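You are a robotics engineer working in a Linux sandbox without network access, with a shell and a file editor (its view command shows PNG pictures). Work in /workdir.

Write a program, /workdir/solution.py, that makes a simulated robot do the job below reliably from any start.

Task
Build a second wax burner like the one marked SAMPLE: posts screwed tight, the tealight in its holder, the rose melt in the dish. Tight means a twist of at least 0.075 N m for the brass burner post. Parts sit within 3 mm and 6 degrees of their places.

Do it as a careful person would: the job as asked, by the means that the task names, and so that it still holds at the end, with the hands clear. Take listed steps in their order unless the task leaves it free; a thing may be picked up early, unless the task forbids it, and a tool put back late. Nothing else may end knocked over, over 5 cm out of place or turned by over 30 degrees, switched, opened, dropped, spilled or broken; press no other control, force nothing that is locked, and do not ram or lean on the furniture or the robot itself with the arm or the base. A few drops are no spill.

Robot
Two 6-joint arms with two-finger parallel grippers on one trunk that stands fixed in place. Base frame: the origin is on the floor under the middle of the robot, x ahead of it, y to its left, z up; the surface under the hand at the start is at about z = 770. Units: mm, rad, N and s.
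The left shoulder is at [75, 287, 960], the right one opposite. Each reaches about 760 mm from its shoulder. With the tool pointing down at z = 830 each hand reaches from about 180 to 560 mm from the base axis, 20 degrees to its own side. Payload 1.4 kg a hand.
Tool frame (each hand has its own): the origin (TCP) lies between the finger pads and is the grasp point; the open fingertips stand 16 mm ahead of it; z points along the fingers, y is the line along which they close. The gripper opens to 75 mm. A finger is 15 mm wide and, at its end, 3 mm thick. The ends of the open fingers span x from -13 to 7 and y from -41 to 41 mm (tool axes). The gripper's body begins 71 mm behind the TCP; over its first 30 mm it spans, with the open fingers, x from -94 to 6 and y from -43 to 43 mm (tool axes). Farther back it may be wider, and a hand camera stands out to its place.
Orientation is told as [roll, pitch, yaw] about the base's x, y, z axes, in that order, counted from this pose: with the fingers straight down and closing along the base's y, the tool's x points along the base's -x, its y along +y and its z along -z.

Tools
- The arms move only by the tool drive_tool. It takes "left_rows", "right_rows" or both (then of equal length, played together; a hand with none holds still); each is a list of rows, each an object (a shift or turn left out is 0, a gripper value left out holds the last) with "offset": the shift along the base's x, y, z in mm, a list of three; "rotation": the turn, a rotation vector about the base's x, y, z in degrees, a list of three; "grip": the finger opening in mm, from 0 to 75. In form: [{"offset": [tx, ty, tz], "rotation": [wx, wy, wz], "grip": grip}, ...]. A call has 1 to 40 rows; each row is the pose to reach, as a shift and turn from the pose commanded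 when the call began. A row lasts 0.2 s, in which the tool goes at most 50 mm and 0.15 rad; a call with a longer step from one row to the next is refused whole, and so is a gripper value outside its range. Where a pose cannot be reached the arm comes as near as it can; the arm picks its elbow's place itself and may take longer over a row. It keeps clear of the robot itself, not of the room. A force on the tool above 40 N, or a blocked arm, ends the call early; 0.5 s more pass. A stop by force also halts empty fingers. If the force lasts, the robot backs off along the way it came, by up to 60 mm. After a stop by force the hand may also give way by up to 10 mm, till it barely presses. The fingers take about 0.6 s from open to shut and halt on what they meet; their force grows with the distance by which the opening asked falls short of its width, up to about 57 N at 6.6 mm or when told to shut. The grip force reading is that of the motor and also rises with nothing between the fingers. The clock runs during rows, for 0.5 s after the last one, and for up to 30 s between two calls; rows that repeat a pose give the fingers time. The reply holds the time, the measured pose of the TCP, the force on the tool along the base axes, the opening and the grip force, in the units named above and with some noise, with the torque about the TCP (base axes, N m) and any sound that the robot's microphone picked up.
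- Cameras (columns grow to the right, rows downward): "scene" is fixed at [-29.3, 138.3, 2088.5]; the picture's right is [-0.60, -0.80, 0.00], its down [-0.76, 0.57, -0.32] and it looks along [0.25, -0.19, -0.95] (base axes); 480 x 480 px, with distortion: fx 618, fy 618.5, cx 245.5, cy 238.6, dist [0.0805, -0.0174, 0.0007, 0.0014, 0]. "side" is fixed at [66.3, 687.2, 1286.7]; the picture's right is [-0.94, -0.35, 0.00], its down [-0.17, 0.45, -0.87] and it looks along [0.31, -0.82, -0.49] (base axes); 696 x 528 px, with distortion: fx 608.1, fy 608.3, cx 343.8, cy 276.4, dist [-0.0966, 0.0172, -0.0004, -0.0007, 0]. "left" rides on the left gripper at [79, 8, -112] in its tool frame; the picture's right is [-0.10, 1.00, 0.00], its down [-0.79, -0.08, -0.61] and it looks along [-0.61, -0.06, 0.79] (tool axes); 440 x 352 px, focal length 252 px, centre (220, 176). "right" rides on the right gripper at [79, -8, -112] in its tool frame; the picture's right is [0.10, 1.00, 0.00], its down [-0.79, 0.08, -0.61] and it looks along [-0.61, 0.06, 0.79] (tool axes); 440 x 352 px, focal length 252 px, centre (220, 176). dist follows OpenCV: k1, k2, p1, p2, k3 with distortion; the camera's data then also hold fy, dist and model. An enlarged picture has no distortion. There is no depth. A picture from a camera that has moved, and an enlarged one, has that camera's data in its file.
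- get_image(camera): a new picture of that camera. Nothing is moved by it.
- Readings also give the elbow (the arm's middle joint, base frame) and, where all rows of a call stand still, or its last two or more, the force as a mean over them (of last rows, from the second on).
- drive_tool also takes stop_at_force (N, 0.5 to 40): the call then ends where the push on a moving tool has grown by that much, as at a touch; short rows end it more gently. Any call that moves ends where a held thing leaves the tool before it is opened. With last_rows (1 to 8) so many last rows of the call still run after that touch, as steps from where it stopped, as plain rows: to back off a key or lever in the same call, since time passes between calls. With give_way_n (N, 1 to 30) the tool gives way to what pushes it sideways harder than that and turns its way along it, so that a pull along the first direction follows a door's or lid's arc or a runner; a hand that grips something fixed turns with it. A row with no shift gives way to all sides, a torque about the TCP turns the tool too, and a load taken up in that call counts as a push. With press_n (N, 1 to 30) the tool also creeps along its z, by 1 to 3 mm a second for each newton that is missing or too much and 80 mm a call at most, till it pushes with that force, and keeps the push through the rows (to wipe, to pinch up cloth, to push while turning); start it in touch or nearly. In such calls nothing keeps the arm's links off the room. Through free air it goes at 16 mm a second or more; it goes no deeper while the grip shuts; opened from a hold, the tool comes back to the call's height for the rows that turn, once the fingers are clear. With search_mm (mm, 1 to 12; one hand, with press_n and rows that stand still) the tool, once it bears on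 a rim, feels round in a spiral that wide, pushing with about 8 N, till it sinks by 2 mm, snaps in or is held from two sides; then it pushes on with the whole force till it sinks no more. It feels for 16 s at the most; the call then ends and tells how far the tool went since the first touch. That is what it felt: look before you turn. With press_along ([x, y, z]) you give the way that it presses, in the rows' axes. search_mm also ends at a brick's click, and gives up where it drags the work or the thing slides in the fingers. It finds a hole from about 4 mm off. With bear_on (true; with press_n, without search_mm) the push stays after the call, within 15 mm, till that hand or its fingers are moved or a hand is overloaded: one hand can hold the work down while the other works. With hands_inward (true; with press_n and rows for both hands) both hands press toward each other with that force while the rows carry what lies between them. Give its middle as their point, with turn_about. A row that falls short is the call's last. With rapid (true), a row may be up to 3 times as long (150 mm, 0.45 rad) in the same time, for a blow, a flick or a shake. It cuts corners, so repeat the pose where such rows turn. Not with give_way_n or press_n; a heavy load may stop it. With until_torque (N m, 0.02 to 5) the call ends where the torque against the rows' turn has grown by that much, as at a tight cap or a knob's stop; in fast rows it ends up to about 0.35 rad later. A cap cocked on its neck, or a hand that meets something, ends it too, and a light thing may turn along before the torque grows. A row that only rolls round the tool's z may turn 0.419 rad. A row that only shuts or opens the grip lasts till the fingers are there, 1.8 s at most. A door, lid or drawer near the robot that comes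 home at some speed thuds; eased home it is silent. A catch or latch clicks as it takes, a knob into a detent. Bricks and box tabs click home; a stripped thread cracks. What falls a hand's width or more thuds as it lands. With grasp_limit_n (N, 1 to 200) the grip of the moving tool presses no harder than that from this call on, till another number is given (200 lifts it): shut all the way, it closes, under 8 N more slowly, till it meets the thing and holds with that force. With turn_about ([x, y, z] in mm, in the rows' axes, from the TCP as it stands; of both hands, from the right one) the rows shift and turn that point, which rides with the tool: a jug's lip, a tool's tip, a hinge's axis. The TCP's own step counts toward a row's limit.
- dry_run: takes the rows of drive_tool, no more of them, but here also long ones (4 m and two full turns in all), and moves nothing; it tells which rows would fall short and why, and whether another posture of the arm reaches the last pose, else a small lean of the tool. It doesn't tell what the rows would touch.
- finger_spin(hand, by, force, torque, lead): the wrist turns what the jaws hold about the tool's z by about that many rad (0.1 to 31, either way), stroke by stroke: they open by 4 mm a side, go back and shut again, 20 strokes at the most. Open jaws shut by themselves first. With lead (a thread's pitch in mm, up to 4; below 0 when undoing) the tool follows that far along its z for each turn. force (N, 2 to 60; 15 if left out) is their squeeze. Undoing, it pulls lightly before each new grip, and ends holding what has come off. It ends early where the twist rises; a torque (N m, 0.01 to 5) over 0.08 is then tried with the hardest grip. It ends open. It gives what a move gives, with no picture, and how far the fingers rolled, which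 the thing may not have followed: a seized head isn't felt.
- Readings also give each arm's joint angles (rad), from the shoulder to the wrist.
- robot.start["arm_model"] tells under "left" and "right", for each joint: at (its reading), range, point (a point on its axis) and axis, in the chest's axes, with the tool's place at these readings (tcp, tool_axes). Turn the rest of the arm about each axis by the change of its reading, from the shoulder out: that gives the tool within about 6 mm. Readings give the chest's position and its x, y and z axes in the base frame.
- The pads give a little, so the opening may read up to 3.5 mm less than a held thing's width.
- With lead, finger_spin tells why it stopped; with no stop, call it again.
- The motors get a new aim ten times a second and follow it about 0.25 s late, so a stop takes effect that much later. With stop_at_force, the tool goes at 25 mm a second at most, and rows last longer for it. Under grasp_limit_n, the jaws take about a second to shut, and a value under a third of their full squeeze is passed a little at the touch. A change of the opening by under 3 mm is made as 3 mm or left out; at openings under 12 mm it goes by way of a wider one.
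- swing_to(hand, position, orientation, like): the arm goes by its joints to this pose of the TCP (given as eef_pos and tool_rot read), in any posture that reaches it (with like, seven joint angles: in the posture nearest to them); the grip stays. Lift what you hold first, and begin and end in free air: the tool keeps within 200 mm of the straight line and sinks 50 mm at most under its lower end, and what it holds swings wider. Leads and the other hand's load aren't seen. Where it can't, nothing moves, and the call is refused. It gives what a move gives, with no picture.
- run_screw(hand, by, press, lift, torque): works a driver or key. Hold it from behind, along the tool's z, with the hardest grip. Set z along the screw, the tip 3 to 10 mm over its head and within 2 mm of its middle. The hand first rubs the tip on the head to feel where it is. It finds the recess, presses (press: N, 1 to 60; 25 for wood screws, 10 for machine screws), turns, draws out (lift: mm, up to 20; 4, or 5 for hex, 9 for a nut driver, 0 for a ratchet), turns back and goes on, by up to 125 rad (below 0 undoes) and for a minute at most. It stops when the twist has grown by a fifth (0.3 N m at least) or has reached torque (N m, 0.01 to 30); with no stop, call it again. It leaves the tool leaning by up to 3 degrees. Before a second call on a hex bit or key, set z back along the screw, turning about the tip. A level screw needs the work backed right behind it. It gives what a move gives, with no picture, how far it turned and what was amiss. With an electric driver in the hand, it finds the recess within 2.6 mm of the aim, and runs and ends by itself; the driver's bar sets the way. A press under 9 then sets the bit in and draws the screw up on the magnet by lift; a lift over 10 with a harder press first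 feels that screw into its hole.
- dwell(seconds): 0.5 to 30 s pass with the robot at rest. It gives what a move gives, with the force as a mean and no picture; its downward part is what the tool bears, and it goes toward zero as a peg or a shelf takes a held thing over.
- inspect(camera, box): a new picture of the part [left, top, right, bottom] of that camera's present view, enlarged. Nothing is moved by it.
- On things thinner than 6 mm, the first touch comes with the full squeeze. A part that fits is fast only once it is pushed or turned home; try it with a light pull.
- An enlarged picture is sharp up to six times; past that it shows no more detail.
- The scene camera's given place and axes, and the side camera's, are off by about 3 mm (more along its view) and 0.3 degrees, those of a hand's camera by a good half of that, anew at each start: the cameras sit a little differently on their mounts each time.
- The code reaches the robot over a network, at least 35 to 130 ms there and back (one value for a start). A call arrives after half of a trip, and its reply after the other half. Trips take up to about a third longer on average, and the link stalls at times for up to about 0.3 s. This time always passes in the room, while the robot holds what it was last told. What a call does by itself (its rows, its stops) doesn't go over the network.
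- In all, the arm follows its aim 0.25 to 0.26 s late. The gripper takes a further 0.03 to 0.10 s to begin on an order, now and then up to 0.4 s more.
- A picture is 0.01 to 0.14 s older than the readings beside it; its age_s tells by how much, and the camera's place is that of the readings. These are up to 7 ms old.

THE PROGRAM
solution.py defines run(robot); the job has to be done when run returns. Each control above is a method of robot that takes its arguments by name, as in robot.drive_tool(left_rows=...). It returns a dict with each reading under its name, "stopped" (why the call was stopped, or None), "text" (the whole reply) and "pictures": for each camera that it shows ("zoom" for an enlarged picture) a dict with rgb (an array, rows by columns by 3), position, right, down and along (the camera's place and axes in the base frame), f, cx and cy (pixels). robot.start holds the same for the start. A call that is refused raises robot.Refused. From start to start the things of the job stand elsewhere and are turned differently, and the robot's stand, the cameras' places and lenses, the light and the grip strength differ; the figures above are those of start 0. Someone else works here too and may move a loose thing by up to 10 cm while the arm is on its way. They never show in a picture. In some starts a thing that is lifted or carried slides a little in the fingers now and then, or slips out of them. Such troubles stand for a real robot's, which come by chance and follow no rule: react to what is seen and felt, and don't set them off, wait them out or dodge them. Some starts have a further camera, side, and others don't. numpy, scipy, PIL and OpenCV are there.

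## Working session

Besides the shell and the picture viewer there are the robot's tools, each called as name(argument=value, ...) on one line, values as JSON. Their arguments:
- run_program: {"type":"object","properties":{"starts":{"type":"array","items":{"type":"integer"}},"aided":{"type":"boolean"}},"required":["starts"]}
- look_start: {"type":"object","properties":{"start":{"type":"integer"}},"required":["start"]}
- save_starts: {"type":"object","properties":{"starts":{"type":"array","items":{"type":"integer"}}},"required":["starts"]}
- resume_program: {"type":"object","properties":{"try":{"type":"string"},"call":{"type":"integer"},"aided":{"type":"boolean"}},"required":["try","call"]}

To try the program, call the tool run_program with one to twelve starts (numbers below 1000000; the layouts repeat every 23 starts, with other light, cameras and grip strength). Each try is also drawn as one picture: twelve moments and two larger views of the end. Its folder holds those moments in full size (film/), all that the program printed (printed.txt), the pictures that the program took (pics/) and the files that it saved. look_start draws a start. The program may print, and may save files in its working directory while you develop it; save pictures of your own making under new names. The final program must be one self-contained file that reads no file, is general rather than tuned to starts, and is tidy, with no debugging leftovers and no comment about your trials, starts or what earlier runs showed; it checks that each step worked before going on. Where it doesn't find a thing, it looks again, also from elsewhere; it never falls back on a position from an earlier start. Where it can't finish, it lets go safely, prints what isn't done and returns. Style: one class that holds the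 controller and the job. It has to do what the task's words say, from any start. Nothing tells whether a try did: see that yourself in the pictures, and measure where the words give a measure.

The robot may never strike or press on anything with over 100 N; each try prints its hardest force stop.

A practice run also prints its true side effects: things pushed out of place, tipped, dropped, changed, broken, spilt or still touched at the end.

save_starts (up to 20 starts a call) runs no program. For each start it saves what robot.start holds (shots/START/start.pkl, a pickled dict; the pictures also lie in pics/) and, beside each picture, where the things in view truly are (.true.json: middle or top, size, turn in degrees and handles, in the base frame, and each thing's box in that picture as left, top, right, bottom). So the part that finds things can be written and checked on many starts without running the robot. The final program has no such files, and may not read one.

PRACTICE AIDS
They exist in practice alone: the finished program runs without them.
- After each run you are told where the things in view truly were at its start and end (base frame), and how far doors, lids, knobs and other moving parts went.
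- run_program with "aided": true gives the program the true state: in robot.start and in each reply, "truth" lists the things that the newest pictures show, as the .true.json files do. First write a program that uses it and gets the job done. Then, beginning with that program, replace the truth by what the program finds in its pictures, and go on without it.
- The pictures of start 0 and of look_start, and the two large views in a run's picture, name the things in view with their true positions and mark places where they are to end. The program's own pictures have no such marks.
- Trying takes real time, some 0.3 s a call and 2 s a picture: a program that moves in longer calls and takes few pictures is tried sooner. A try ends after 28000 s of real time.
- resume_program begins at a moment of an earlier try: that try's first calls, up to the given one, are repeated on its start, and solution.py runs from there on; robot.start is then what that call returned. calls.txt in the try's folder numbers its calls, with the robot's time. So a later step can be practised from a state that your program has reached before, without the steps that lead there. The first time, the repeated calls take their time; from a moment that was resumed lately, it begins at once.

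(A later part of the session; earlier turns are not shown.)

```bash
cd /workdir; cat src/d_finding.py
```

```text
    # ------------------------------------------------------------ finding things

    def riders(self, part):
        return [other for other in self.parts.values() if other.carrier is part]

    def family(self, part):
        return [part] + [member for rider in self.riders(part) for member in self.family(rider)]

    def note(self, part, frame):
        """Notes where a part is, and with it all that it carries."""
        part.pose = frame
        for rider in self.riders(part):
            self.note(rider, None if frame is None else frame @ rider.local)

    def looks_of(self, part):
        return joined(SHAPES[part.kind], [(self.looks_of(rider), rider.local) for rider in self.riders(part)])

    def covers(self, view, part):
        """The other things that may hide a part in this view."""
        family = self.family(part)
        result = [(SHAPES[other.kind], other.pose) for other in self.parts.values()
                  if other.pose is not None and not any(other is member for member in family)]
        load = view.arm.load
        return result + ([(SHAPES[load.kind], view.tool @ view.arm.hold)] if load and load is not part else [])

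    def marks_of(self, part):
        if part.kind == 'ring':
            return [SHAPES['hole']] * 3
        if part.kind != 'base':
            return None
        posts = [rider for rider in self.riders(part) if rider.kind == 'post']
        tall = joined(shape(0, 0), [(SHAPES['post'], upright(0, 0, SEATS['post'][1]))])
        return [tall if any(gap(post.local, upright(*stud)) < 5 for post in posts) else SHAPES['stud'] for stud in STUDS]

    def symmetry(self, part):
        """The least turn after which a part looks the same."""
        posts = [rider.local for rider in self.riders(part) if rider.kind == 'post']
        if part.kind == 'block':
            return 180 if sum(local[0, 3] for local in posts) ** 2 < 100 else 360
        return 360 if part.kind == 'sample' or len(posts) % 3 else 120

    def turns_of(self, part):
        """The turns at which to look for a part that may lie any way round."""
        marked = part.kind == 'block' or any(rider.kind == 'post' for rider in self.riders(part))
        return range(0, self.symmetry(part), 10) if marked else [0]

    @staticmethod
    def spread_of(part):
        return 4, 4, 1.5 if part.carrier or part.kind == 'base' else 0.5, 0.3, 0.3, {'base': 2, 'ring': 2, 'block': 6}.get(part.kind, 0.01)

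    def recognise(self, view, part, guesses, reach, spread=None):
        """A part's fit in a view, within reach of the guessed poses; None if it does not show there."""
        seen = examine(view, self.looks_of(part), guesses, grid(reach, reach, 3 + reach / 80),
                       spread or self.spread_of(part), self.covers(view, part), self.marks_of(part))
        return seen if seen and seen.score > 0.42 else None

    def close_up(self, arm, part, frame, margin):
        model = self.looks_of(part)
        return self.snap(arm, carry(frame, (0, 0, model.height / 2)), np.hypot(model.radius, model.height / 2) + margin)

    def locate(self, arm, part, guesses=None, spread=None):
        """Measures a part's place anew from where the hand is, looking wider if it has been moved; gives the view or None."""
        guess = self.levelled(part.pose, TABLE if part.carrier is None else part.pose[2, 3])
        view = self.close_up(arm, part, guess, 35 if guesses else 12)
        seen = self.recognise(view, part, guesses or [guess], 9, spread)
        if not seen or seen.match < 0.7:
            fits = [fit(view, self.looks_of(part), one, spread or self.spread_of(part), self.covers(view, part), 4)
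                    for one in guesses or [guess]]
            seen = max([one for one in fits if one.match > 0.62 and one.shown > 0.2] + [seen] * bool(seen),
                       key=lambda one: one.match, default=None)
        if not seen and part.carrier is None:
            turned = [guess @ upright(0, 0, 0, wrap(turn)) for turn in self.turns_of(part)]
            wide = self.recognise(self.snap(arm), part, turned, 120)
            view = wide and self.close_up(arm, part, wide.pose, 12)
            seen = wide and self.recognise(view, part, [wide.pose], 9)
        if not seen:
            return None
        turn = yaw_of(seen.pose) - yaw_of(guess)
        self.note(part, seen.pose @ upright(0, 0, 0, wrap(turn, self.symmetry(part)) - turn))
        return view

    def keep_sight(self, arm, part, *hints):
        """Like locate, but a part that does not show counts as lost."""
        view = self.locate(arm, part, *hints)
        if view is None:
            self.lost.append(part)
            raise Trouble(f'the {part.name} is not where it was')
        return view

    def visit(self, part, arm=None):
        """Goes to measure a part from near by; gives the view or None."""
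        arm, stance = self.viewpoint(part, arm)
        self.travel(arm, stance, None if arm.load else 75)
        return self.locate(arm, part)

    def lookouts(self, cells):
        """Stances from which to survey the counter, each with its arm and the cells that it shows."""
        result = []
        for arm in [arm for arm in self.arms if not arm.load]:
            stances = box((250, 310, 370, 430), arm.side * np.arange(-80, 430, 100), (960, 1020, 1080))
            stances = np.array([[*place, heading, tilt, 0] for place in stances for heading in (-45, 0, 45) for tilt in (0, 15, 30, 42)])
            view = make_view(self.robot.start['pictures'][arm.name], arm.eye, np.eye(4), 75)
            for stance in stances[self.clearance(arm, stances, 75) > 25]:
                local = carry(inverse(frames(stance)), cells[:, None] + circle(50, 0, 5))
                shown = (sample(view.free, project(view, local)) > 0.5).all(1)
                result.append((arm, stance, shown * np.clip(2.5 - np.linalg.norm(local[:, 0], axis=1) / 220, 0, 1)))
        return result

    def search(self, parts, around=None, spread=None):
        """Looks over the counter from ever new places until these parts are found."""
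        for arm in self.arms:
            self.withdraw(arm)
        for part in parts:
            self.note(part, None)
        middle, half = self.counter.mean(0), np.ptp(self.counter, axis=0) / 2
        cells = grid(*half - 25, 30) + [*middle, TABLE + 15]
        worth = 0.15 + np.exp(-np.sum((cells[:, :2] - (around if around is not None else (450, 0))) ** 2, 1) / 200 ** 2)
        lookouts = self.lookouts(cells)
        last = self.arms[0]
        for _ in range(18):
            missing = [part for part in parts if part.pose is None]
            if not missing or not lookouts:
                break
            last, stance, shown = lookouts.pop(np.argmax([worth @ shown * (1 if arm is last else 0.75) for arm, _, shown in lookouts]))
            self.travel(last, stance, 75)
            worth *= 1 - 0.9 * shown
            view = self.snap(last)
            for part in missing:
                self.spot(view, part, spread)
            for part in missing:
                if part.pose is not None and not spread and not self.visit(part, last):
                    self.note(part, None)
        missing = [part.name for part in parts if part.pose is None]
        if missing:
            raise Trouble('not found: ' + ', '.join(missing))

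    def spot(self, view, part, spread):
        """Takes a closer look at the places in a survey picture where a part may be."""
        middle, half = self.counter.mean(0), np.ptp(self.counter, axis=0) / 2
        turns = self.turns_of(part)
        shifts = grid(*half, 4 if len(turns) == 1 else 8) + [*middle, 0]
        shifts = shifts[sample(view.free, project(view, shifts + [0, 0, TABLE + 15])) > 0.5]
        known = [self.bulk(other) for other in self.parts.values() if other.pose is not None]
        shifts = shifts[distances(np.c_[shifts + [0, 0, TABLE], np.zeros(len(shifts))][:, None], known) > 8]
        if not len(shifts):
            return
        for guess in likely_poses(view, self.looks_of(part), [upright(0, 0, yaw=turn) for turn in turns], shifts, count=2):
            seen = self.recognise(self.close_up(view.arm, part, guess, 25), part, [guess], 20, spread)
            if seen and seen.shown > 0.55:
                self.note(part, self.levelled(seen.pose, TABLE))
                return

    @staticmethod
    def levelled(frame, z):
        return upright(*frame[:2, 3], z, yaw_of(frame))

    # ------------------------------------------------------------ getting to know the arms and the place

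    def find_camera_mount(self, arm):
        """Corrects a hand camera's place by where it sees its own fingers."""
        for tilt in (None, 25, 10):
            if tilt:
                self.travel(arm, np.array([330, 200 * arm.side, 960, 0, tilt, 0]))
            view = self.snap(arm)
            view.free[2:-2, 2:-2] = 1
            seen = fit(view, SHAPES['fingers'], view.tool, (3, 3, 3, 0.1, 0.1, 0.1), reach=3.5)
            if seen.match > 0.75:
                arm.eye = inverse(seen.pose) @ view.camera
                return
        raise Trouble(f'the {arm.name} camera does not show its fingers')

    def calibrate(self, count, spread):
        """Works out both arms' errors from views of the base; tells whether the views agree."""
        sightings = []
        for arm in self.arms:
            for stance in self.varied_views(arm, self.base.pose[:3, 3] + [0, 0, 15], count):
                self.travel(arm, stance, 75)
                view = self.close_up(arm, self.base, self.base.pose, 10 + 2 * spread[0])
                sightings.append(Record(view=view, spot=len(self.spots),
                                        seen=self.recognise(view, self.base, [self.base.pose], 4 * spread[0], spread)))
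        before = [arm.errors for arm in self.arms], list(self.spots)
        self.spots.append(self.base.pose)
        self.adjust(self.sightings + sightings)
        for sighting in sightings:
            view = sighting.view
            view.camera = self.true_pose(view.arm, view.read) @ view.arm.eye
            view.inward = inverse(view.camera)
            seen = fit(view, self.looks_of(self.base), self.spots[-1], (3, 3, 3, 1, 1, 2), self.covers(view, self.base), 2)
            sighting.seen = seen if seen.match > 0.55 and seen.shown > 0.6 else None
        if all(sum(bool(one.seen) for one in sightings if one.view.arm is arm) >= 0.7 * count for arm in self.arms):
            self.sightings += sightings
            self.adjust(self.sightings)
            self.note(self.base, self.spots[-1])
            return True
        for arm, errors in zip(self.arms, before[0]):
            arm.errors = errors
        self.spots = before[1]
        return False

    def adjust(self, sightings):
        """Fits the arms' errors and the base's places to the sightings.

        An arm pointing down reads its fingertips' place well in the middle of its range, and their height all round.
        """
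        usual = np.r_[np.radians([0.4, 0.5, 0.7, 2.5, 2.5, 2.5]), 12, 10, 6, np.radians([0.4, 1.0])]
        noise = np.diag(np.r_[0.6, 0.6, 0.4, np.radians([0.1, 0.1, 1.0])] ** 2)
        terms = [(int(one.view.arm is self.arms[1]), one.spot, self.read_angles(one.view.arm, one.view.read),
                  one.view.arm.eye @ one.view.inward @ one.seen.pose, np.linalg.cholesky(np.linalg.inv(one.seen.doubt + noise)).T)
                 for one in sightings if one.seen]
        anchors = [(which, frames([x, y * arm.side, 880, 0, 0, 0]), np.array([level, level, 1.0]))
                   for which, arm in enumerate(self.arms) for x, y, level in ((430, 280, 1.2), (330, 100, 4), (280, 400, 4))]
        anchors = [(which, self.read_angles(self.arms[which], tool), tool[:3, 3], doubt) for which, tool, doubt in anchors]

        def unpack(values):
            return values[:22].reshape(2, 11) * usual, [upright(x, y, TABLE, yaw) for x, y, yaw in values[22:].reshape(-1, 3)]

        def misfit(values):
            errors, spots = unpack(values)
            result = [values[:22]]
            for which, angles, place, doubt in anchors:
                result.append((true_tool(self.arms[which].side, angles, errors[which])[:3, 3] - place) / doubt)
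            for which, spot, angles, seen, weights in terms:
                miss = inverse(spots[spot]) @ true_tool(self.arms[which].side, angles, errors[which]) @ seen
                result.append(weights @ np.r_[miss[:3, 3], -miss[1, 2], miss[0, 2], np.radians(wrap(yaw_of(miss), 120))])
            return np.concatenate(result)

        start = np.concatenate([arm.errors / usual for arm in self.arms] + [[*spot[:2, 3], yaw_of(spot)] for spot in self.spots])
        errors, self.spots = unpack(least_squares(misfit, start, loss='soft_l1', f_scale=1.5, ftol=1e-4).x)
        for arm, values in zip(self.arms, errors):
            arm.errors = values

    def get_bearings(self):
        """Calibrates the arms and finds all things."""
        for arm in self.arms:
            self.find_camera_mount(arm)
        rough = (12, 12, 12, 4, 4, 2)
        for _ in range(3):
            self.search([self.base], spread=rough)
            if self.calibrate(9, rough):
                break
        else:
            raise Trouble('the views of the base do not agree')
        for number, hole in enumerate(BLOCK_HOLES, 1):
            post = self.parts[f'post {number}']
            post.carrier, post.local = self.parts['block'], hole
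        self.search([self.parts['sample']], (650, -230))
        self.lay_out()
        self.search([self.parts[name] for name in ('block', 'dish', 'holder', 'tealight', 'rose', 'ring')])

    def lay_out(self):
        """Notes the furniture, which stands in a fixed way round the sample."""
        x, y = self.parts['sample'].pose[:2, 3]
        self.counter = np.array([[x - 377, y - 290], [x + 83, y + 640]])
        self.furniture = {
            'counter': prism(upright(x, y), TABLE - 0.5, half=(2000, 2000), bottom=-1000),
            'back wall': prism(upright(x + 575, y), 2000, half=(500, 2000)),
            'shelf': prism(upright(x + 398, y), 2000, half=(500, 2000), bottom=TABLE + 311),
            'side panel': prism(upright(x + 360, y + 660), 2000, half=(500, 30)),
            'jug': prism(upright(x - 218, y - 353), TABLE + 125, 75),
            'things beyond the jug': prism(upright(x, y - 680), TABLE + 300, half=(400, 250))}
```

```bash
cd /workdir; cat src/e_planning.py
```

```text
    # ------------------------------------------------------------ planning

    @staticmethod
    def hold_of(kind, tilt, height, side=0):
        """A part's pose in the tool's frame when the hand takes it upright at heading 0."""
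        tool = frames([0, 0, 0, 0, tilt, 0])
        pinch = (0, 0, 2) if kind == 'post' else (min(4, 0.15 * tilt), 0, 15)
        tool[:3, 3] = [0, 43.7 * side, height] - tool[:3, :3] @ pinch
        return inverse(tool)

    def holds(self, kind):
        """The ways to hold a part, and a small cost for each."""
        handling = HANDLING[kind]
        choices = list(product(handling.tilts, handling.heights, (1, -1) if kind == 'ring' else (0,)))
        return (np.array([self.hold_of(kind, *choice) for choice in choices]),
                np.array([0.6 * handling.tilts.index(tilt) + handling.heights.index(height) for tilt, height, _ in choices]))

    @staticmethod
    def stances_at(frame, turns, holds):
        """The hand's stances at a part's pose, for each hold and each turn about the part's axis."""
        tools = frame @ np.array([upright(0, 0, 0, turn) for turn in turns]) @ np.linalg.inv(holds)[:, None]
        return np.array([[stance_of(tool) for tool in row] for row in tools])

    def least_room(self, arm, stances, shifts, opening, skip):
        """For each stance the least clearance over some shifts of it, counted up to ROOMY."""
        room = np.full(stances.shape[:-1], ROOMY)
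        for shift in shifts:
            able = room >= CRAMPED
            if able.any():
                moved = stances + np.concatenate([np.broadcast_to(shift, (*room.shape, 3)), np.zeros((*room.shape, 3))], -1)
                room[able] = np.minimum(room[able], self.clearance(arm, moved[able], opening, skip))
        return room

    def merit(self, arm, stances, room):
        """How good stances are: roomy, facing away from the shoulder, and unlike those that have led to trouble."""
        ahead = np.degrees(np.arctan2(stances[..., 1] - 300 * arm.side, stances[..., 0] - 60))
        merits = np.where(room >= CRAMPED, room - np.abs(wrap(stances[..., 3] - ahead)) / 40, -np.inf)
        for stance in [stance for one, stance in self.setbacks if one is arm]:
            merits = merits - 8 * np.exp(-np.sum(((stances - stance) / [80, 80, 150, 35, 15, 30]) ** 2, -1))
        return merits

    def outlook(self, arm, stances, point):
        """A merit for how much of the base the hand's camera shows, with no other post in the way of a point."""
        cameras = frames(stances) @ arm.eye
        local = (carry(self.base.pose, circle(64, 20)) - cameras[..., None, :3, 3]) @ cameras[..., :3, :3]
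        merits = 10 * np.all(np.abs(local[..., :2]) < [0.85, 0.68] * local[..., 2:], -1).mean(-1)
        posts = [self.bulk(part) for part in self.riders(self.base) if part.kind == 'post' and gap(part.pose, pose(point)) > 20]
        if posts:
            eyes = cameras[..., :3, 3].reshape(-1, 3)
            lines = np.concatenate([np.linspace(eyes, point + [0, 0, rise], 14, axis=1) for rise in (0, 40)], 1)
            merits += distances(np.dstack([lines, 0 * lines[..., 0]]), posts).clip(0, 14).reshape(merits.shape) - 14
        return merits - 10

    def names_under(self, thing):
        return [thing.carrier.name, *self.names_under(thing.carrier)] if thing.carrier else []

    def approaches(self, arm, stances, opening, part):
        """For each grasping stance, the merit of the best way to it, and that way as the shift to its start."""
        skip = {'counter', part.name, *self.names_under(part)}
        there = self.least_room(arm, stances, [(0, 0, 0), (0, 0, LIFT.get(part.kind, 12))], opening, skip)
        able = there >= CRAMPED
        merits, ways = np.full(there.shape, -np.inf), np.zeros((*there.shape, 3))
        for cost, (back, rise) in enumerate(((0, 48), (0, 80), (35, 38), (60, 60), (60, 14), (105, 14))):
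            way = [0, 0, rise] - back * unit(stances[able][:, 3])
            room = np.minimum(self.least_room(arm, stances[able], [way / 3, way * 2 / 3], opening, skip),
                              self.least_room(arm, stances[able], [way], opening, {'counter'}))
            merit = self.merit(arm, stances[able], np.minimum(room, there[able])) - 0.7 * cost
            ways[able] = np.where((merit > merits[able])[:, None], way, ways[able])
            merits[able] = np.maximum(merit, merits[able])
        return merits, ways

    def descents(self, arm, stances, part, seat):
        """For each stance at which a part is let go, the merit of the straight way down to it."""
        handling = HANDLING[part.kind]
        skip = {'counter', part.name, *self.names_under(seat)}
        rises = np.linspace(0, self.stages(part.kind, seat)[0], 5)
        room = self.least_room(arm, stances, [(0, 0, rise) for rise in rises], handling.width + RELEASE, skip)
        merits = self.merit(arm, stances, room)
        if 'base' in skip and part.kind in ('post', 'tealight'):
            merits += self.outlook(arm, shifted(stances, (0, 0, 25)), self.place_of(seat)[:3, 3])
        return merits

    @staticmethod
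    def drop_height(kind, hold, seat):
        """How far above its seat a held part has to stay so that the fingertips touch nothing."""
        tips = carry(inverse(hold), [(6, 0, 16), (-6, 0, 16)])[:, 2].min()
        return max(0, HANDLING[kind].surround + 1 - tips) if seat.carrier else 0

    @staticmethod
    def stages(kind, seat):
        return HANDLING[kind].stages if seat.carrier else (30, 8)

    @staticmethod
    def place_of(seat):
        """A seat is a pose on a carrier, or on the counter if it has none."""
        return seat.carrier.pose @ seat.local if seat.carrier else seat.local

    def plan_transfer(self, part, seat, start=None):
        """The best arm, hold, turn and approach with which to take a part and put it in its seat; None if there is none."""
        holds, costs = self.holds(part.kind)
        if start is None:
            start = part.pose
            costs = costs + [20 * self.drop_height(part.kind, hold, part) for hold in holds]
        own, part.pose, best = part.pose, start, None
        picks = self.stances_at(self.levelled(start, start[2, 3]), TURNS, holds)
        puts = self.stances_at(self.place_of(seat), TURNS, holds)
        for arm in self.arms:
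            put = self.descents(arm, puts, part, seat)
            if part.kind == 'ring' and seat.carrier:
                put = np.tile(put.reshape(len(holds), 3, -1).max(1), 3)
            else:
                put = put.max(1, keepdims=True)
            if np.isfinite(put.max()):
                pick, ways = self.approaches(arm, picks, HANDLING[part.kind].opening, part)
                merits = pick + put - costs[:, None]
                hold, turn = np.unravel_index(np.argmax(merits), merits.shape)
                if merits[hold, turn] > (best.merit if best else -np.inf):
                    best = Record(arm=arm, hold=holds[hold], turn=TURNS[turn], way=ways[hold, turn], merit=merits[hold, turn])
        part.pose = own
        return best

    def free_seats(self, part, near):
        """Seats on the bare counter, away from all things and from the base's way; the nearest to some poses first."""
        radius = SHAPES[part.kind].radius
        low, high = self.counter[0] + radius + 25, self.counter[1] - [190, 120]
        spots = grid(*(high - low) / 2 - 10, 20) + [*(low + high) / 2, TABLE + 5]
        way = [prism(pose(place), TABLE + 100, 90) for place in np.linspace(self.base.pose[:3, 3], self.work[:3, 3], 9)]
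        spots = spots[distances(np.c_[spots, np.full(len(spots), radius)][:, None], self.obstacles({'counter', part.name}) + way) > 45]
        chosen = []
        for spot in sorted(spots, key=lambda spot: sum(np.sum((spot - frame[:3, 3]) ** 2) for frame in near)):
            if all(np.linalg.norm(spot - other) > 45 for other in chosen):
                chosen.append(spot)
        return [Record(carrier=None, local=upright(*spot[:2])) for spot in chosen[:14]]

    def blockers(self, spot):
        """The things that are too near to a spot for working on the base there, or that lie on its way to it."""
        way = np.linspace(self.base.pose[:3, 3], spot, 12) + [0, 0, 5]
        balls = np.c_[way, np.r_[50, np.full(10, 70), 100]][None]
        return [part for part in self.parts.values() if part is not self.base and part.carrier is None
                and part.pose is not None and distances(balls, [self.bulk(part)])[0] < 0]

    def choose_work_spot(self):
        """A place for the base where a hand can go straight down between the posts, whichever way they stand."""
        spots = grid(80, 240, 20) + [self.counter[0, 0] + 160, 20, TABLE]
        spots = np.vstack([spots, [*self.base.pose[:2, 3], TABLE]])
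        skip = set(self.parts) - {'sample'} | {'counter'}

        def room(arm, tilt, rises):
            stances = np.array([[[*spot, heading, tilt, 0] for heading in range(-180, 180, 20)] for spot in spots])
            return self.least_room(arm, stances, [(0, 0, rise) for rise in rises], 45, skip).clip(0)

        straight = np.max([room(arm, 3, (45, 100, 160)) for arm in self.arms], 0).reshape(-1, 3, 6).max(1).min(1)
        slanted = np.min([room(arm, 25, (40, 110, 190)).max(1) for arm in self.arms], 0)
        apart = np.linalg.norm(spots[:, None] - spots, axis=2)
        nearby = np.exp(-(apart / 30) ** 2)
        costs = (10 * (ROOMY - straight) + nearby @ (ROOMY - straight) * 20 / nearby.sum(1) + 3 * (ROOMY - slanted)
                 + 0.15 * apart[-1] + 15 * (apart[-1] > 0))
        for number, spot in enumerate(spots):
            costs[number] += sum(400 if part.kind in FOOTPRINTS else 25 for part in self.blockers(spot))
            costs[number] += sum(max(0, 150 - gap(pose(spot), post.pose)) for post in self.riders(self.parts['block']))
        return upright(*spots[np.argmin(costs), :2])

    def plan_drag(self, shift):
        """The best grasp of a stud by which to pull the base along a shift."""
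        holds, costs = self.holds('stud')
        best = Record(merit=-np.inf)
        for arm, (x, y) in product(self.arms, STUDS):
            local = upright(x, y, SEATS['post'][1])
            stances = self.stances_at(self.base.pose @ local, TURNS, holds)
            merits, ways = self.approaches(arm, stances, HANDLING['stud'].opening, self.base)
            room = self.least_room(arm, stances, [shift / 3, shift * 2 / 3, shift, shift + [0, 0, 30]], 20, {'counter', 'base'})
            leading = self.base.pose[:2, :2] @ (x, y) @ shift[:2] / np.linalg.norm(shift) / 46
            merits += self.merit(arm, stances, room) - costs[:, None] + 20 * leading
            hold, turn = np.unravel_index(np.argmax(merits), merits.shape)
            if merits[hold, turn] > best.merit:
                best = Record(arm=arm, hold=holds[hold] @ inverse(local @ upright(0, 0, 0, TURNS[turn])), turn=0,
                              way=ways[hold, turn], merit=merits[hold, turn])
        if not np.isfinite(best.merit):
            raise Trouble('no hand can draw the base forward')
        return best

    def plan_strokes(self, post):
        """The arm, hold and approach that allow the longest clockwise stroke round a post."""
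        holds = np.array([self.hold_of('post', tilt, 74) for tilt in (12, 22, 2, 32, 42)])
        stances = self.stances_at(self.levelled(post.pose, post.pose[2, 3]), TURNS, holds)
        best = Record(merit=-np.inf)
        for arm in self.arms:
            starts, ways = self.approaches(arm, stances, HANDLING['post'].opening, post)
            room = self.least_room(arm, stances, [(0, 0, 0), (0, 0, 30)], HANDLING['post'].opening, {post.name, 'base'})
            starts += self.outlook(arm, stances, post.pose[:3, 3])
            for steps in range(4, 15):
                swept = np.array([np.roll(self.merit(arm, stances, room), step, 1) for step in range(steps + 1)])
                merits = starts / 2 + swept.min(0) + 0.9 * steps - np.arange(len(holds))[:, None]
                hold, turn = np.unravel_index(np.argmax(merits), merits.shape)
                if merits[hold, turn] > best.merit:
                    best = Record(arm=arm, hold=holds[hold], turn=TURNS[turn], way=ways[hold, turn], stroke=10 * steps,
                                  merit=merits[hold, turn])
        if not np.isfinite(best.merit):
            raise Trouble(f'no hand can turn {post.name}')
        return best
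```

```bash
cd /workdir; cat src/f_job.py
```

```text
    # ------------------------------------------------------------ handling

    def stance_on(self, frame, turn, hold):
        return self.stances_at(frame, [turn], hold[None])[0, 0]

    def sight(self, arm, part):
        """Measures a part that is about to be taken, after the thing that it stands in."""
        guide = part.carrier or part
        view = self.keep_sight(arm, guide)
        if guide.kind == 'block':
            seen = fit(view, SHAPES[part.kind], part.pose, (1.5, 1.5, 0.5, 0.5, 0.5, 0.01), self.covers(view, part), 3)
            if seen.match > 0.5:
                part.pose, part.local = seen.pose, inverse(guide.pose) @ seen.pose
        return view

    def reach(self, part, planner, opening):
        """Brings open fingers round a part by a plan, which is made anew if the part has been moved; gives the plan."""
        def grasp():
            return self.stance_on(self.levelled(part.pose, part.pose[2, 3]), plan.turn, plan.hold)

        for _ in range(4):
            plan = planner()
            if plan is None:
                raise Trouble(f'no hand can bring the {part.name} to its place')
            planned = grasp()
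            self.travel(plan.arm, shifted(planned, plan.way), opening)
            for share in (0.4, 0):
                self.sight(plan.arm, part)
                if np.linalg.norm(grasp() - planned) > 8:
                    self.go(plan.arm, [shifted(planned, plan.way)], step=12)
                    break
                self.settle(plan.arm, shifted(grasp(), share * plan.way), 0.8 + share)
            else:
                return plan
        raise Trouble(f'the {part.name} does not stay in its place')

    def clasp(self, arm, kind):
        handling = HANDLING[kind]
        self.set_grip(arm, 0, handling.force)
        if not -4.5 < arm.opening - handling.width < 3.5:
            self.set_grip(arm, handling.opening)
            raise Trouble(f'the fingers did not close on the {kind}')

    def pick(self, part, seat):
        plan = self.reach(part, lambda: self.plan_transfer(part, seat), HANDLING[part.kind].opening)
        arm = plan.arm
        self.clasp(arm, part.kind)
        arm.load, arm.hold = part, plan.hold @ upright(0, 0, 0, -plan.turn if part.kind == 'ring' else 0)
        arm.hold[:3:2, 3] = carry(inverse(self.tool(arm)), part.pose[:3, 3])[::2]
        part.pose = part.carrier = None
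        start = self.stance(arm)
        for rise in np.linspace(0, LIFT.get(part.kind, 12) + 2, 4)[1:]:
            self.go(arm, [shifted(start, (0, 0, rise))], step=4)
        self.measure_hold(arm, 1.3)

    def measure_hold(self, arm, doubt=0.3):
        """Looks how a part lies in the fingers, where it may have slid or swung; doubt: how well that is known."""
        part, model = arm.load, SHAPES[arm.load.kind]
        view = self.close_up(arm, part, self.tool(arm) @ arm.hold, 12)
        covers = self.covers(view, part)
        spread = {'ring': (2, 2, 2, 2, 2, 2), 'rose': (doubt, 0.7, 1.3, 0.3, 1, 0.01),
                  'post': (1, 0.7, 2, 0.5, 2.5, 0.01)}.get(part.kind, (doubt, 0.7, 1.3, 0.5, 2.5, 0.01))
        seen = fit(view, model, view.tool @ arm.hold, spread, covers, 3)
        if seen.match < 0.65:
            shifts = box(np.arange(-8, 8.1), [0], np.arange(-8, 14.1)) @ view.tool[:3, :3].T
            for swing in np.radians((0, -7, 7, -15, 15)):
                guess = slide(view, model, view.tool @ pose(turn=(0, swing, 0)) @ arm.hold, shifts, covers)
                seen = max(seen, fit(view, model, guess, spread, covers, 3), key=lambda one: one.match)
        if seen.match < 0.4:
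            raise Trouble(f'the {part.name} does not show in the fingers')
        arm.hold = inverse(view.tool) @ seen.pose

    def put(self, arm, seat):
        """Lowers the part in a hand into a seat, lets go, and lifts the hand clear."""
        part, handling = arm.load, HANDLING[arm.load.kind]
        turns = TURNS[::12] if part.kind == 'ring' and seat.carrier else TURNS
        merits = self.descents(arm, self.stances_at(self.place_of(seat), turns, arm.hold[None]), part, seat)[0]
        if not np.isfinite(merits.max()):
            raise Trouble(f'the {part.name} cannot be put down as it is held')
        turn, stages = turns[np.argmax(merits)], self.stages(part.kind, seat)

        def above(height):
            return shifted(self.stance_on(self.place_of(seat), turn, arm.hold), (0, 0, height))

        self.travel(arm, above(stages[0]))
        for height in stages:
            planned = above(height)
            self.settle(arm, planned, 1.2)
            if seat.carrier:
                self.keep_sight(arm, self.guide_of(seat))
            self.measure_hold(arm)
            if np.linalg.norm((above(height) - planned)[:3]) > 14:
                raise Trouble(f'the place for the {part.name} has shifted')
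            self.settle(arm, above(height), 0.8)
        if not (self.thread_on if part.kind == 'post' and seat.carrier is self.base else self.lower)(arm, seat, above):
            self.go(arm, [above(stages[0])], step=5)
            raise Trouble(f'the {part.name} does not go into its place')
        drop = self.drop_height(part.kind, arm.hold, seat)
        self.go(arm, [above(drop - 1)], step=1, in_touch=True)
        self.set_grip(arm, handling.width + RELEASE)
        arm.load = None
        part.carrier, part.local = seat.carrier, seat.local
        self.note(part, self.place_of(seat))
        self.settle(arm, above(drop + 4), 1.2, 2, 3)
        self.go(arm, [above(stages[0])], step=8)

    def lower(self, arm, seat, above):
        """Takes a part down the last bit, circling a little into a close fit; tells whether it gets there."""
        handling, drop = HANDLING[arm.load.kind], self.drop_height(arm.load.kind, arm.hold, seat)
        if handling.sway and seat.carrier:
            self.settle(arm, above(handling.sway[0] + 2), 0.8, 4, 3)
            self.go(arm, [shifted(above(0), shift) for shift in sway(*handling.sway)], in_touch=True)
        else:
            for height in (7, 2):
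                self.settle(arm, above(drop + height), 0.7, 4, 2)
        return self.stance(arm)[2] - above(drop)[2] < 4.5

    def find_stud(self, arm, seat, reach):
        """Measures the base by the stud under a held post; gives the view, the stud's top, and whether it showed."""
        view = self.snap(arm, self.place_of(seat)[:3, 3] + [0, 0, 6], 32)
        model, covers = SHAPES['stud'], self.covers(view, self.base)
        base = fit(view, self.looks_of(self.base), self.base.pose, (2, 2, 0.3, 0.1, 0.1, 0.01), covers, 4).pose
        stud, shifts = base @ upright(*seat.local[:2, 3], 0), grid(reach, reach, 0.4)
        guess = pose(shifts[np.argmax(edge_scores(view, model, stud, shifts, 0.25, covers))]) @ stud
        seen = fit(view, model, guess, (0.7, 0.7, 0.01, 0.01, 0.01, 0.01), covers, 1.2)
        if seen.match > 0.65:
            stud, ways = seen.pose, (seat.local[:2, 3], carry(inverse(base), seen.pose[:3, 3]))
            base = base @ pose(turn=(0, 0, np.diff([np.arctan2(way[1], way[0]) for way in ways])[0]))
        self.note(self.base, base)
        return view, carry(stud, (0, 0, STUD_TOP)), seen.match > 0.65

    def thread_on(self, arm, seat, above):
        """Lowers a post onto a stud, circling a little as it presses; tells whether it has sunk onto it.

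        A post that has sunk looks nearer to the camera than the stud; any other miss corrects the next try.
        """
        if not self.find_stud(arm, seat, 5)[2]:
            return False
        self.settle(arm, above(13), 1.0)
        shifts, correction = [(0, 0, 13), (0, 0, 13), *sway(*HANDLING['post'].sway)], np.zeros(3)
        for _ in range(6):
            self.go(arm, [shifted(above(0), correction + shift) for shift in shifts], in_touch=True)
            view, top, _ = self.find_stud(arm, seat, 0)
            foot = fit(view, SHAPES['post'], view.tool @ arm.hold, (1, 1, 3, 1, 2, 0.01), reach=3).pose[:3, 3]
            ray = (foot - view.camera[:3, 3]) / (foot[2] - view.camera[2, 3])
            miss = foot - top - ray * (foot - top)[2]
            sunk = miss[:2] @ ray[:2] / (ray[:2] @ ray[:2])
            aside = np.linalg.norm((miss - sunk * ray)[:2])
            if 3.6 < sunk < 8 and aside < 1.2 and foot[2] < top[2] - 2.5:
                return True
            if aside > 0.8 or not 0.5 < sunk < 3.6:
                correction -= 0.7 * miss * min(1, 4 / np.linalg.norm(miss))
        return False

    @staticmethod
    def guide_of(seat):
        """The large part by which a seat is measured."""
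        return seat.carrier if seat.carrier.kind in ('base', 'ring') else seat.carrier.carrier

    def bring(self, part, seat):
        """Takes a part to a seat, by way of a spot on the counter if no single hold will do; gives the arm that put it."""
        arm = next((arm for arm in self.arms if arm.load is part), None)
        if arm is None:
            if self.plan_transfer(part, seat) is None:
                self.set_aside(part, [part.pose, self.place_of(seat)], seat)
            self.pick(part, seat)
            arm = next(arm for arm in self.arms if arm.load is part)
        self.put(arm, seat)
        return arm

    def set_aside(self, part, near, onward=None):
        for seat in self.free_seats(part, near):
            if (onward is None or self.plan_transfer(part, onward, seat.local)) and self.plan_transfer(part, seat):
                self.bring(part, seat)
                return
        raise Trouble(f'there is no free spot for the {part.name}')

    def measure_seat(self, arm, part):
        """Looks how a part sits on its carrier; gives its pose in the frame of its seat, or None if it is not there."""
        view = self.keep_sight(arm, self.guide_of(part))
        model, starts = SHAPES[part.kind], [part.pose]
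        spread = {'ring': (1.5, 1.5, 1.5, 2, 2, 2), 'post': (0.3, 0.3, 3, 1, 1, 0.01),
                  'rose': (2, 2, 0.3, 1, 1, 0.01)}.get(part.kind, (1.5, 1.5, 0.6, 2, 2, 0.01))
        if part.kind != 'post':
            view = self.close_up(arm, part, part.pose, 10)
            starts += [part.pose @ pose((0, 0, model.radius / 12), 0.08 * unit(way)) for way in range(0, 360, 60)]
        seen = max((fit(view, model, start, spread, self.covers(view, part), 3) for start in starts),
                   key=lambda one: one.match - lean_of(inverse(part.pose) @ one.pose) / 100)
        return inverse(part.pose) @ seen.pose if seen.match > 0.45 else None

    # ------------------------------------------------------------ the steps of the job

    def draw_base_forward(self):
        """Pulls the base by a stud to a spot clear of the shelf, after taking things out of its way."""
        for _ in range(8):
            self.work = self.choose_work_spot()
            blockers = [part for part in self.blockers(self.work[:3, 3]) if part.kind not in FOOTPRINTS]
            if blockers:
                self.set_aside(blockers[0], [blockers[0].pose])
            elif gap(self.work, self.base.pose) > 12:
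                self.drag()
            else:
                return

    def drag(self):
        origin = self.base.pose
        plan = self.reach(self.base, lambda: self.plan_drag((self.work - self.base.pose)[:3, 3] * [1, 1, 0]), HANDLING['stud'].opening)
        arm, shift = plan.arm, (self.work - self.base.pose)[:3, 3] * [1, 1, 0]
        if gap(origin, self.base.pose) < 8:
            self.clasp(arm, 'stud')
            start, origin = self.stance(arm), self.base.pose
            try:
                for share in np.linspace(0, 1, int(np.linalg.norm(shift) / 40) + 2)[1:]:
                    self.go(arm, [shifted(start, share * shift)], step=5)
                self.settle(arm, shifted(start, shift), 4, 2, 5)
            finally:
                self.note(self.base, pose((self.stance(arm) - start)[:3] * [1, 1, 0]) @ origin)
                self.set_grip(arm, HANDLING['stud'].opening)
        self.go(arm, [shifted(self.stance(arm), (0, 0, 30))], step=8)
        self.keep_sight(arm, self.base)

    def install(self, part):
        """Puts a part in its place and checks that it sits there."""
        carrier, height = SEATS[part.kind]
        arm = self.bring(part, Record(carrier=self.parts[carrier], local=upright(0, 0, height)))
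        off = self.measure_seat(arm, part)
        if off is None:
            self.lost.append(part)
            raise Trouble(f'the {part.name} does not show in its place')
        part.local = part.local @ off
        self.note(part, part.carrier.pose @ part.local)
        if np.hypot(*off[:2, 3]) > 2.4 or abs(off[2, 3]) > 2 or lean_of(off) > 3.5:
            raise Trouble(f'the {part.name} does not sit right')
        part.local = self.levelled(part.local, height)

    def mount_post(self, stud):
        """Stands a post on a stud, unless one is there, and screws it tight."""
        seat = Record(carrier=self.base, local=upright(*stud, SEATS['post'][1] + THREAD))
        posts = [part for part in self.parts.values() if part.kind == 'post' and not part.done]
        post = next((post for post in posts if post.carrier is self.base), None)
        if post is None:
            held = [arm.load for arm in self.arms if arm.load]
            plans = [(self.plan_transfer(post, seat), post) for post in posts if not held]
            post = held[0] if held else max(plans, key=lambda pair: pair[0].merit if pair[0] else -np.inf)[1]
            self.bring(post, seat)
        self.screw(post, stud)
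        post.done = True

    def measure_thread(self, arm, post, stud):
        """How far a post still stands above the base."""
        off = self.measure_seat(arm, post)
        if off is None:
            self.lost.append(post)
            raise Trouble(f'{post.name} does not stand on its stud')
        left = post.local[2, 3] + off[2, 3] - SEATS['post'][1]
        post.local = upright(*stud, SEATS['post'][1] + np.clip(left, 0, THREAD + 2))
        self.note(self.base, self.base.pose)
        return left

    def screw(self, post, stud):
        """Turns a post down until the base turns along with it, which takes well over the twist asked for."""
        opening = HANDLING['post'].opening
        plan = self.reach(post, lambda: self.plan_strokes(post), opening)
        arm, heading = plan.arm, yaw_of(post.pose) + plan.turn

        def arc(start, end):
            turns = np.linspace(-start, -end, int(abs(end - start) / 10) + 2)
            return self.stances_at(upright(*post.pose[:3, 3], heading), turns, plan.hold[None])[0]

        def stroke(watched):
            """One clockwise stroke; tells whether the twist rose to that of a tight post, or the base went along."""
            marks, before = np.linspace(0, plan.stroke, int(plan.stroke / 50) + 2 if watched else 2), yaw_of(self.base.pose)
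            for start, end in zip(marks, marks[1:]):
                stopped = self.move(arm, arc(start, end)[1:], turn=8, in_touch=True, until_torque=TIGHT)
                if stopped:
                    return True
                if watched:
                    guesses = [post.pose @ upright(0, 0, 0, -turn) @ inverse(post.local) for turn in range(0, 41, 8)]
                    self.keep_sight(arm, self.base, guesses, (4, 4, 3, 1.5, 1.5, 2))
                    if wrap(before - yaw_of(self.base.pose)) > 14:
                        return True
            return False

        for _ in range(int(360 * (THREAD / PITCH + 3) / plan.stroke)):
            left = self.measure_thread(arm, post, stud)
            self.settle(arm, arc(0, 0)[0], 0.9)
            self.clasp(arm, 'post')
            try:
                tight = stroke(left < 0.5)
            finally:
                self.set_grip(arm, opening)
            if tight:
                self.go(arm, [shifted(self.stance(arm), (0, 0, 30))], step=8)
                if self.measure_thread(arm, post, stud) > 1.3:
                    raise Trouble(f'{post.name} is tight before it is down')
                post.local = upright(*stud, SEATS['post'][1])
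                return
            self.go(arm, arc(plan.stroke, 0), turn=8)
        raise Trouble(f'{post.name} does not get tight')

    def persist(self, step, *arguments):
        """Does a step; after trouble it takes stock and tries again in another way."""
        self.setbacks = []
        for remaining in range(5, -1, -1):
            try:
                self.take_stock()
                return step(*arguments)
            except (Trouble, self.robot.Refused):
                if not remaining:
                    raise
                self.setbacks.append((self.busy, self.stance(self.busy)))

    def take_stock(self):
        """Notes what has left the fingers, and looks for all that is lost."""
        for arm in self.arms:
            arm.opening = self.readings[arm.name + '_opening']
            if arm.load and arm.opening < HANDLING[arm.load.kind].width - 6:
                self.lost.append(arm.load)
                arm.load = None
        while self.lost:
            part = self.lost[0]
            around = None if part.pose is None else part.pose[:2, 3]
            part.carrier = None
            self.search([part], around)
            self.lost.pop(0)

    def build(self):
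        self.get_bearings()
        self.persist(self.draw_base_forward)
        self.calibrate(8, (4, 4, 4, 1, 1, 2))
        self.persist(self.install, self.parts['holder'])
        for stud in STUDS:
            self.persist(self.mount_post, stud)
        for name in ('tealight', 'ring', 'dish', 'rose'):
            self.persist(self.install, self.parts[name])
        for arm in self.arms:
            self.park(arm)


def run(robot):
    BurnerBuilder(robot).build()
```

```bash
cd /workdir; cat dev/mk dev/mkx dev/job.py dev/brief dev/lg dev/sub.py; cat dev/rest_body.py; nproc; free -g
```

```text
#!/bin/bash
# mk [hook]: builds solution.py from src, with an optional development hook appended
cd /workdir; cat src/[a-z]_*.py > dev/main.py
if [ -n "$1" ]; then cat dev/main.py dev/hook.py $([ "$1" != hook ] && echo dev/$1.py) > solution.py; else cp dev/main.py solution.py; fi
python3 -m py_compile solution.py && wc -l solution.py
#!/bin/bash
cd /workdir/dev; cat job.py $1_body.py > x.py; ./mk x
NAMES={'base':'slate burner base','ring':'wooden burner ring','dish':'melting dish','holder':'tealight holder','tealight':'tealight','rose':'wax rose melt','post':'brass burner post','block':'post block','sample':'sample wax burner'}
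def brief(a):
    if isinstance(a,Record): return getattr(a,'name',None) or ('seat:'+(a.carrier.name if a.carrier else str(a.local[:2,3])) if hasattr(a,'local') else '')
    return a if isinstance(a,str) else ''
def instrument(j,spy):
    SPY.append(spy)
    def true_of(kind,P):
        T=[t for t in spy.truth or [] if t['name']==NAMES[kind]]
        if not T: return None
        t=min(T,key=lambda t:np.linalg.norm(P[:2,3]-t['centre'][:2])); m=carry(P,(0,0,SHAPES[kind].height/2))
        return (m-t['centre']).round(1)
    def wrap_(name,after=None,quiet=False):
        f=getattr(j,name)
        def g(*a,**k):
            if not quiet: say(spy.calls,'%.0fs'%j.readings['clock'],name,*[brief(x) for x in a])
            try: r=f(*a,**k)
            except (Trouble,j.robot.Refused) as e:
                if not getattr(e,'said',0): say(spy.calls,'!!!',name,repr(e)[:260]); e.said=1
                raise
            if after: after(r,*a)
            return r
        setattr(j,name,g)
    def tag(t,guess=None):
        spy.shots[-1]['tag']=t; spy.shots[-1]['guess']=guess
    def rec(r,view,part,guesses,*a):
        tag(part.kind,guesses[0]); spy.shots[-1]['seen']=r
        say('  .',spy.calls,view.arm.name[0],part.name,'Mz',j.readings[view.arm.name+'_wrist_torque'][2],r and '%.2f %.2f %.2f'%(r.score,r.match,r.shown),r and true_of(part.kind,r.pose),r and '%.1f'%yaw_of(r.pose))
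    def held(r,arm,*a):
        tag('held '+arm.load.kind,arm.hold); H=arm.hold; P=j.tool(arm)@H
        say('  h',spy.calls,arm.load.name,H[:3,3].round(1),'ax',H[:3,2].round(3),'m%.2f'%max(f.match for f in FITS[spy.calls]),'lean %.1f'%lean_of(P),true_of(arm.load.kind,P),'open',j.readings[arm.name+'_opening'])
    def seat(r,arm,part): spy.shots[-1]['seat']=(part.name,part.pose@r if r is not None else part.pose); part.kind!='post' and tag(''); (part.kind!='post' or r is None) and say('  s',spy.calls,part.name,None if r is None else (r[:3,3].round(1),'%.1f'%lean_of(r)),true_of(part.kind,part.pose@r) if r is not None else '')
    def reached(r,part,*a): say('  plan',r.arm.name,j.stance(r.arm).round(0),r.way.round(0),'%.0f'%r.merit,getattr(r,'stroke',''))
    def settled(r,arm,goal,*a): say('  ~',spy.calls,'z%.0f'%goal[2],r.round(1),j.readings[arm.name+'_force'])
    def errs(r,*a): say('  cal',r,*[(x.errors/np.r_[[np.radians(1)]*6,1,1,1,[np.radians(1)]*2]).round(1) for x in j.arms])
    for n in ('get_bearings','draw_base_forward','install','mount_post','screw','pick','put','set_aside','search'): wrap_(n)
    for n in ('persist','go','travel','take_stock'): wrap_(n,None,True)
    wrap_('calibrate',errs); wrap_('recognise',rec,True); wrap_('measure_hold',held,True); wrap_('measure_seat',seat,True); wrap_('reach',reached,True); wrap_('settle',settled,True)
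    def stud(r,arm,st,reach):
        v,top,ok=r; f=fit_(v,SHAPES['post'],v.tool@arm.hold,(1,1,3,1,2,.01),reach=3); foot=f.pose[:3,3]; ray=(foot-v.camera[:3,3])/(foot[2]-v.camera[2,3]); miss=foot-top-ray*(foot-top)[2]; sunk=miss[:2]@ray[:2]/(ray[:2]@ray[:2])
        spy.shots[-1]['things']=[('post',f.pose),('stud',pose(top-[0,0,STUD_TOP]))]; T=[t for t in spy.truth or [] if t['name']==NAMES['post']]
        say('  stud',spy.calls,'%.2f'%FIT[0].match,*([] if reach else ['sunk %.1f aside %.1f r %.1f'%(sunk,np.linalg.norm((miss-sunk*ray)[:2]),(foot-top)[2]),T and min(T,key=lambda t:np.linalg.norm(top[:2]-t['centre'][:2]))['centre'][2]-842]))
    wrap_('find_stud',stud,True)
    wrap_('move',lambda r,arm,*a:r and say('  STOP',spy.calls,r[:110],j.readings[arm.name+'_wrist_torque'],j.readings[arm.name+'_force']),True)
    wrap_('lower',lambda r,arm,st,above:say('  lower',spy.calls,r,(j.stance(arm)-above(0))[:3].round(1),'drop %.1f'%j.drop_height(arm.load.kind,arm.hold,st),j.readings[arm.name+'_force']),True)
    wrap_('measure_thread',lambda r,*a:say('  left %.1f'%r),True)
    wrap_('clasp',lambda r,arm,kind:say('  clasp',spy.calls,kind,arm.opening),True)
FIT=[None]; fit_=fit
FITS={}; SPY=[]
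def fit(*a,**k): FIT[0]=fit_(*a,**k); FITS.setdefault(SPY[0].calls,[]).append(FIT[0]); return FIT[0]
def run(robot):
    spy=Spy(robot); j=spy.job=BurnerBuilder(spy); instrument(j,spy)
    try: j.build(); say('END',j.readings['clock'])
    except Exception: say(traceback.format_exc())
    spy.save()
def resumed(robot,run_,call):
    spy=Spy(robot); L=pickle.load(open(f'/workdir/runs/{run_}/shots.pkl','rb')); e=[e for e in L if e['call']<=call][-1]
    if 'left' not in robot.start['pictures']: robot.start['pictures']={n:robot.get_image(camera=n)['pictures'][n] for n in SIDES}
    j=spy.job=BurnerBuilder(spy); j.parts={n:Record(**vars(p)) for n,p in e['parts'].items()}
    for p in j.parts.values(): p.carrier=p.carrier and j.parts[p.carrier]
    j.base=j.parts['base']; j.work=j.base.pose
    for a in j.arms:
        old=[x['arm'] for x in L if x['call']<=call and x['arm'].name==a.name][-1]
        for k in('errors','hold','woods','mount','eye'): setattr(a,k,getattr(old,k))
        a.load=old.load and j.parts[old.load]; a.opening=j.readings[a.name+'_opening']
    j.lay_out(); instrument(j,spy); return j,spy
#!/bin/bash
# brief log of runs
for r in "$@"; do echo "== $r"; /workdir/dev/lg /workdir/runs/$r | sed 's/array//g' | grep -v -E '^ *([.~] |clasp|h |cal )|get_bearings|calibrate|^ File|^ *[~^]+ *$|^ try:|^ (self|return|raise)' | awk '/^ left/{printf "%s ",$2; l=1; next} {if(l)print ""; l=0; print}' | cut -c1-170; done
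#!/bin/bash
# show the log of a run, compactly
sed -E "s/\{'name': '([a-z]+ )*([a-z]+)', 'centre': /<\2 /g; s/'size': \[[^]]*\], //g; s/'foot_top_z'/ft/g; s/, 'box': \[[^]]*\]//g; s/\.0([],])/\1/g; s/'//g; s/  +/ /g" $1/log.txt
def sub(p,*pairs):
    p='/workdir/src/'+p; s=open(p).read()
    for a,b in pairs:
        assert s.count(a)==1,(p,a,s.count(a)); s=s.replace(a,b)
    open(p,'w').write(s)
def swap(p,a,b,new):
    """replaces from the start of a to the start of b"""
    p='/workdir/src/'+p; s=open(p).read(); assert s.count(a)==1,(a,s.count(a)); i=s.index(a); j=s.index(b,i) if b else len(s)
    open(p,'w').write(s[:i]+new+s[j:])
def run(robot):
    j,spy=resumed(robot,'030_start22',653)
    try:
        for p in j.riders(j.base):
            if p.kind=='post': p.local[2,3]=20
        for name in ('tealight', 'ring', 'dish', 'rose'): j.persist(j.install, j.parts[name])
        for arm in j.arms: j.park(arm)
    except Exception: say(traceback.format_exc())
    spy.save()
2
               total        used        free      shared  buff/cache   available
Mem:               3           0           3           0           0           3
Swap:              0           0           0
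```

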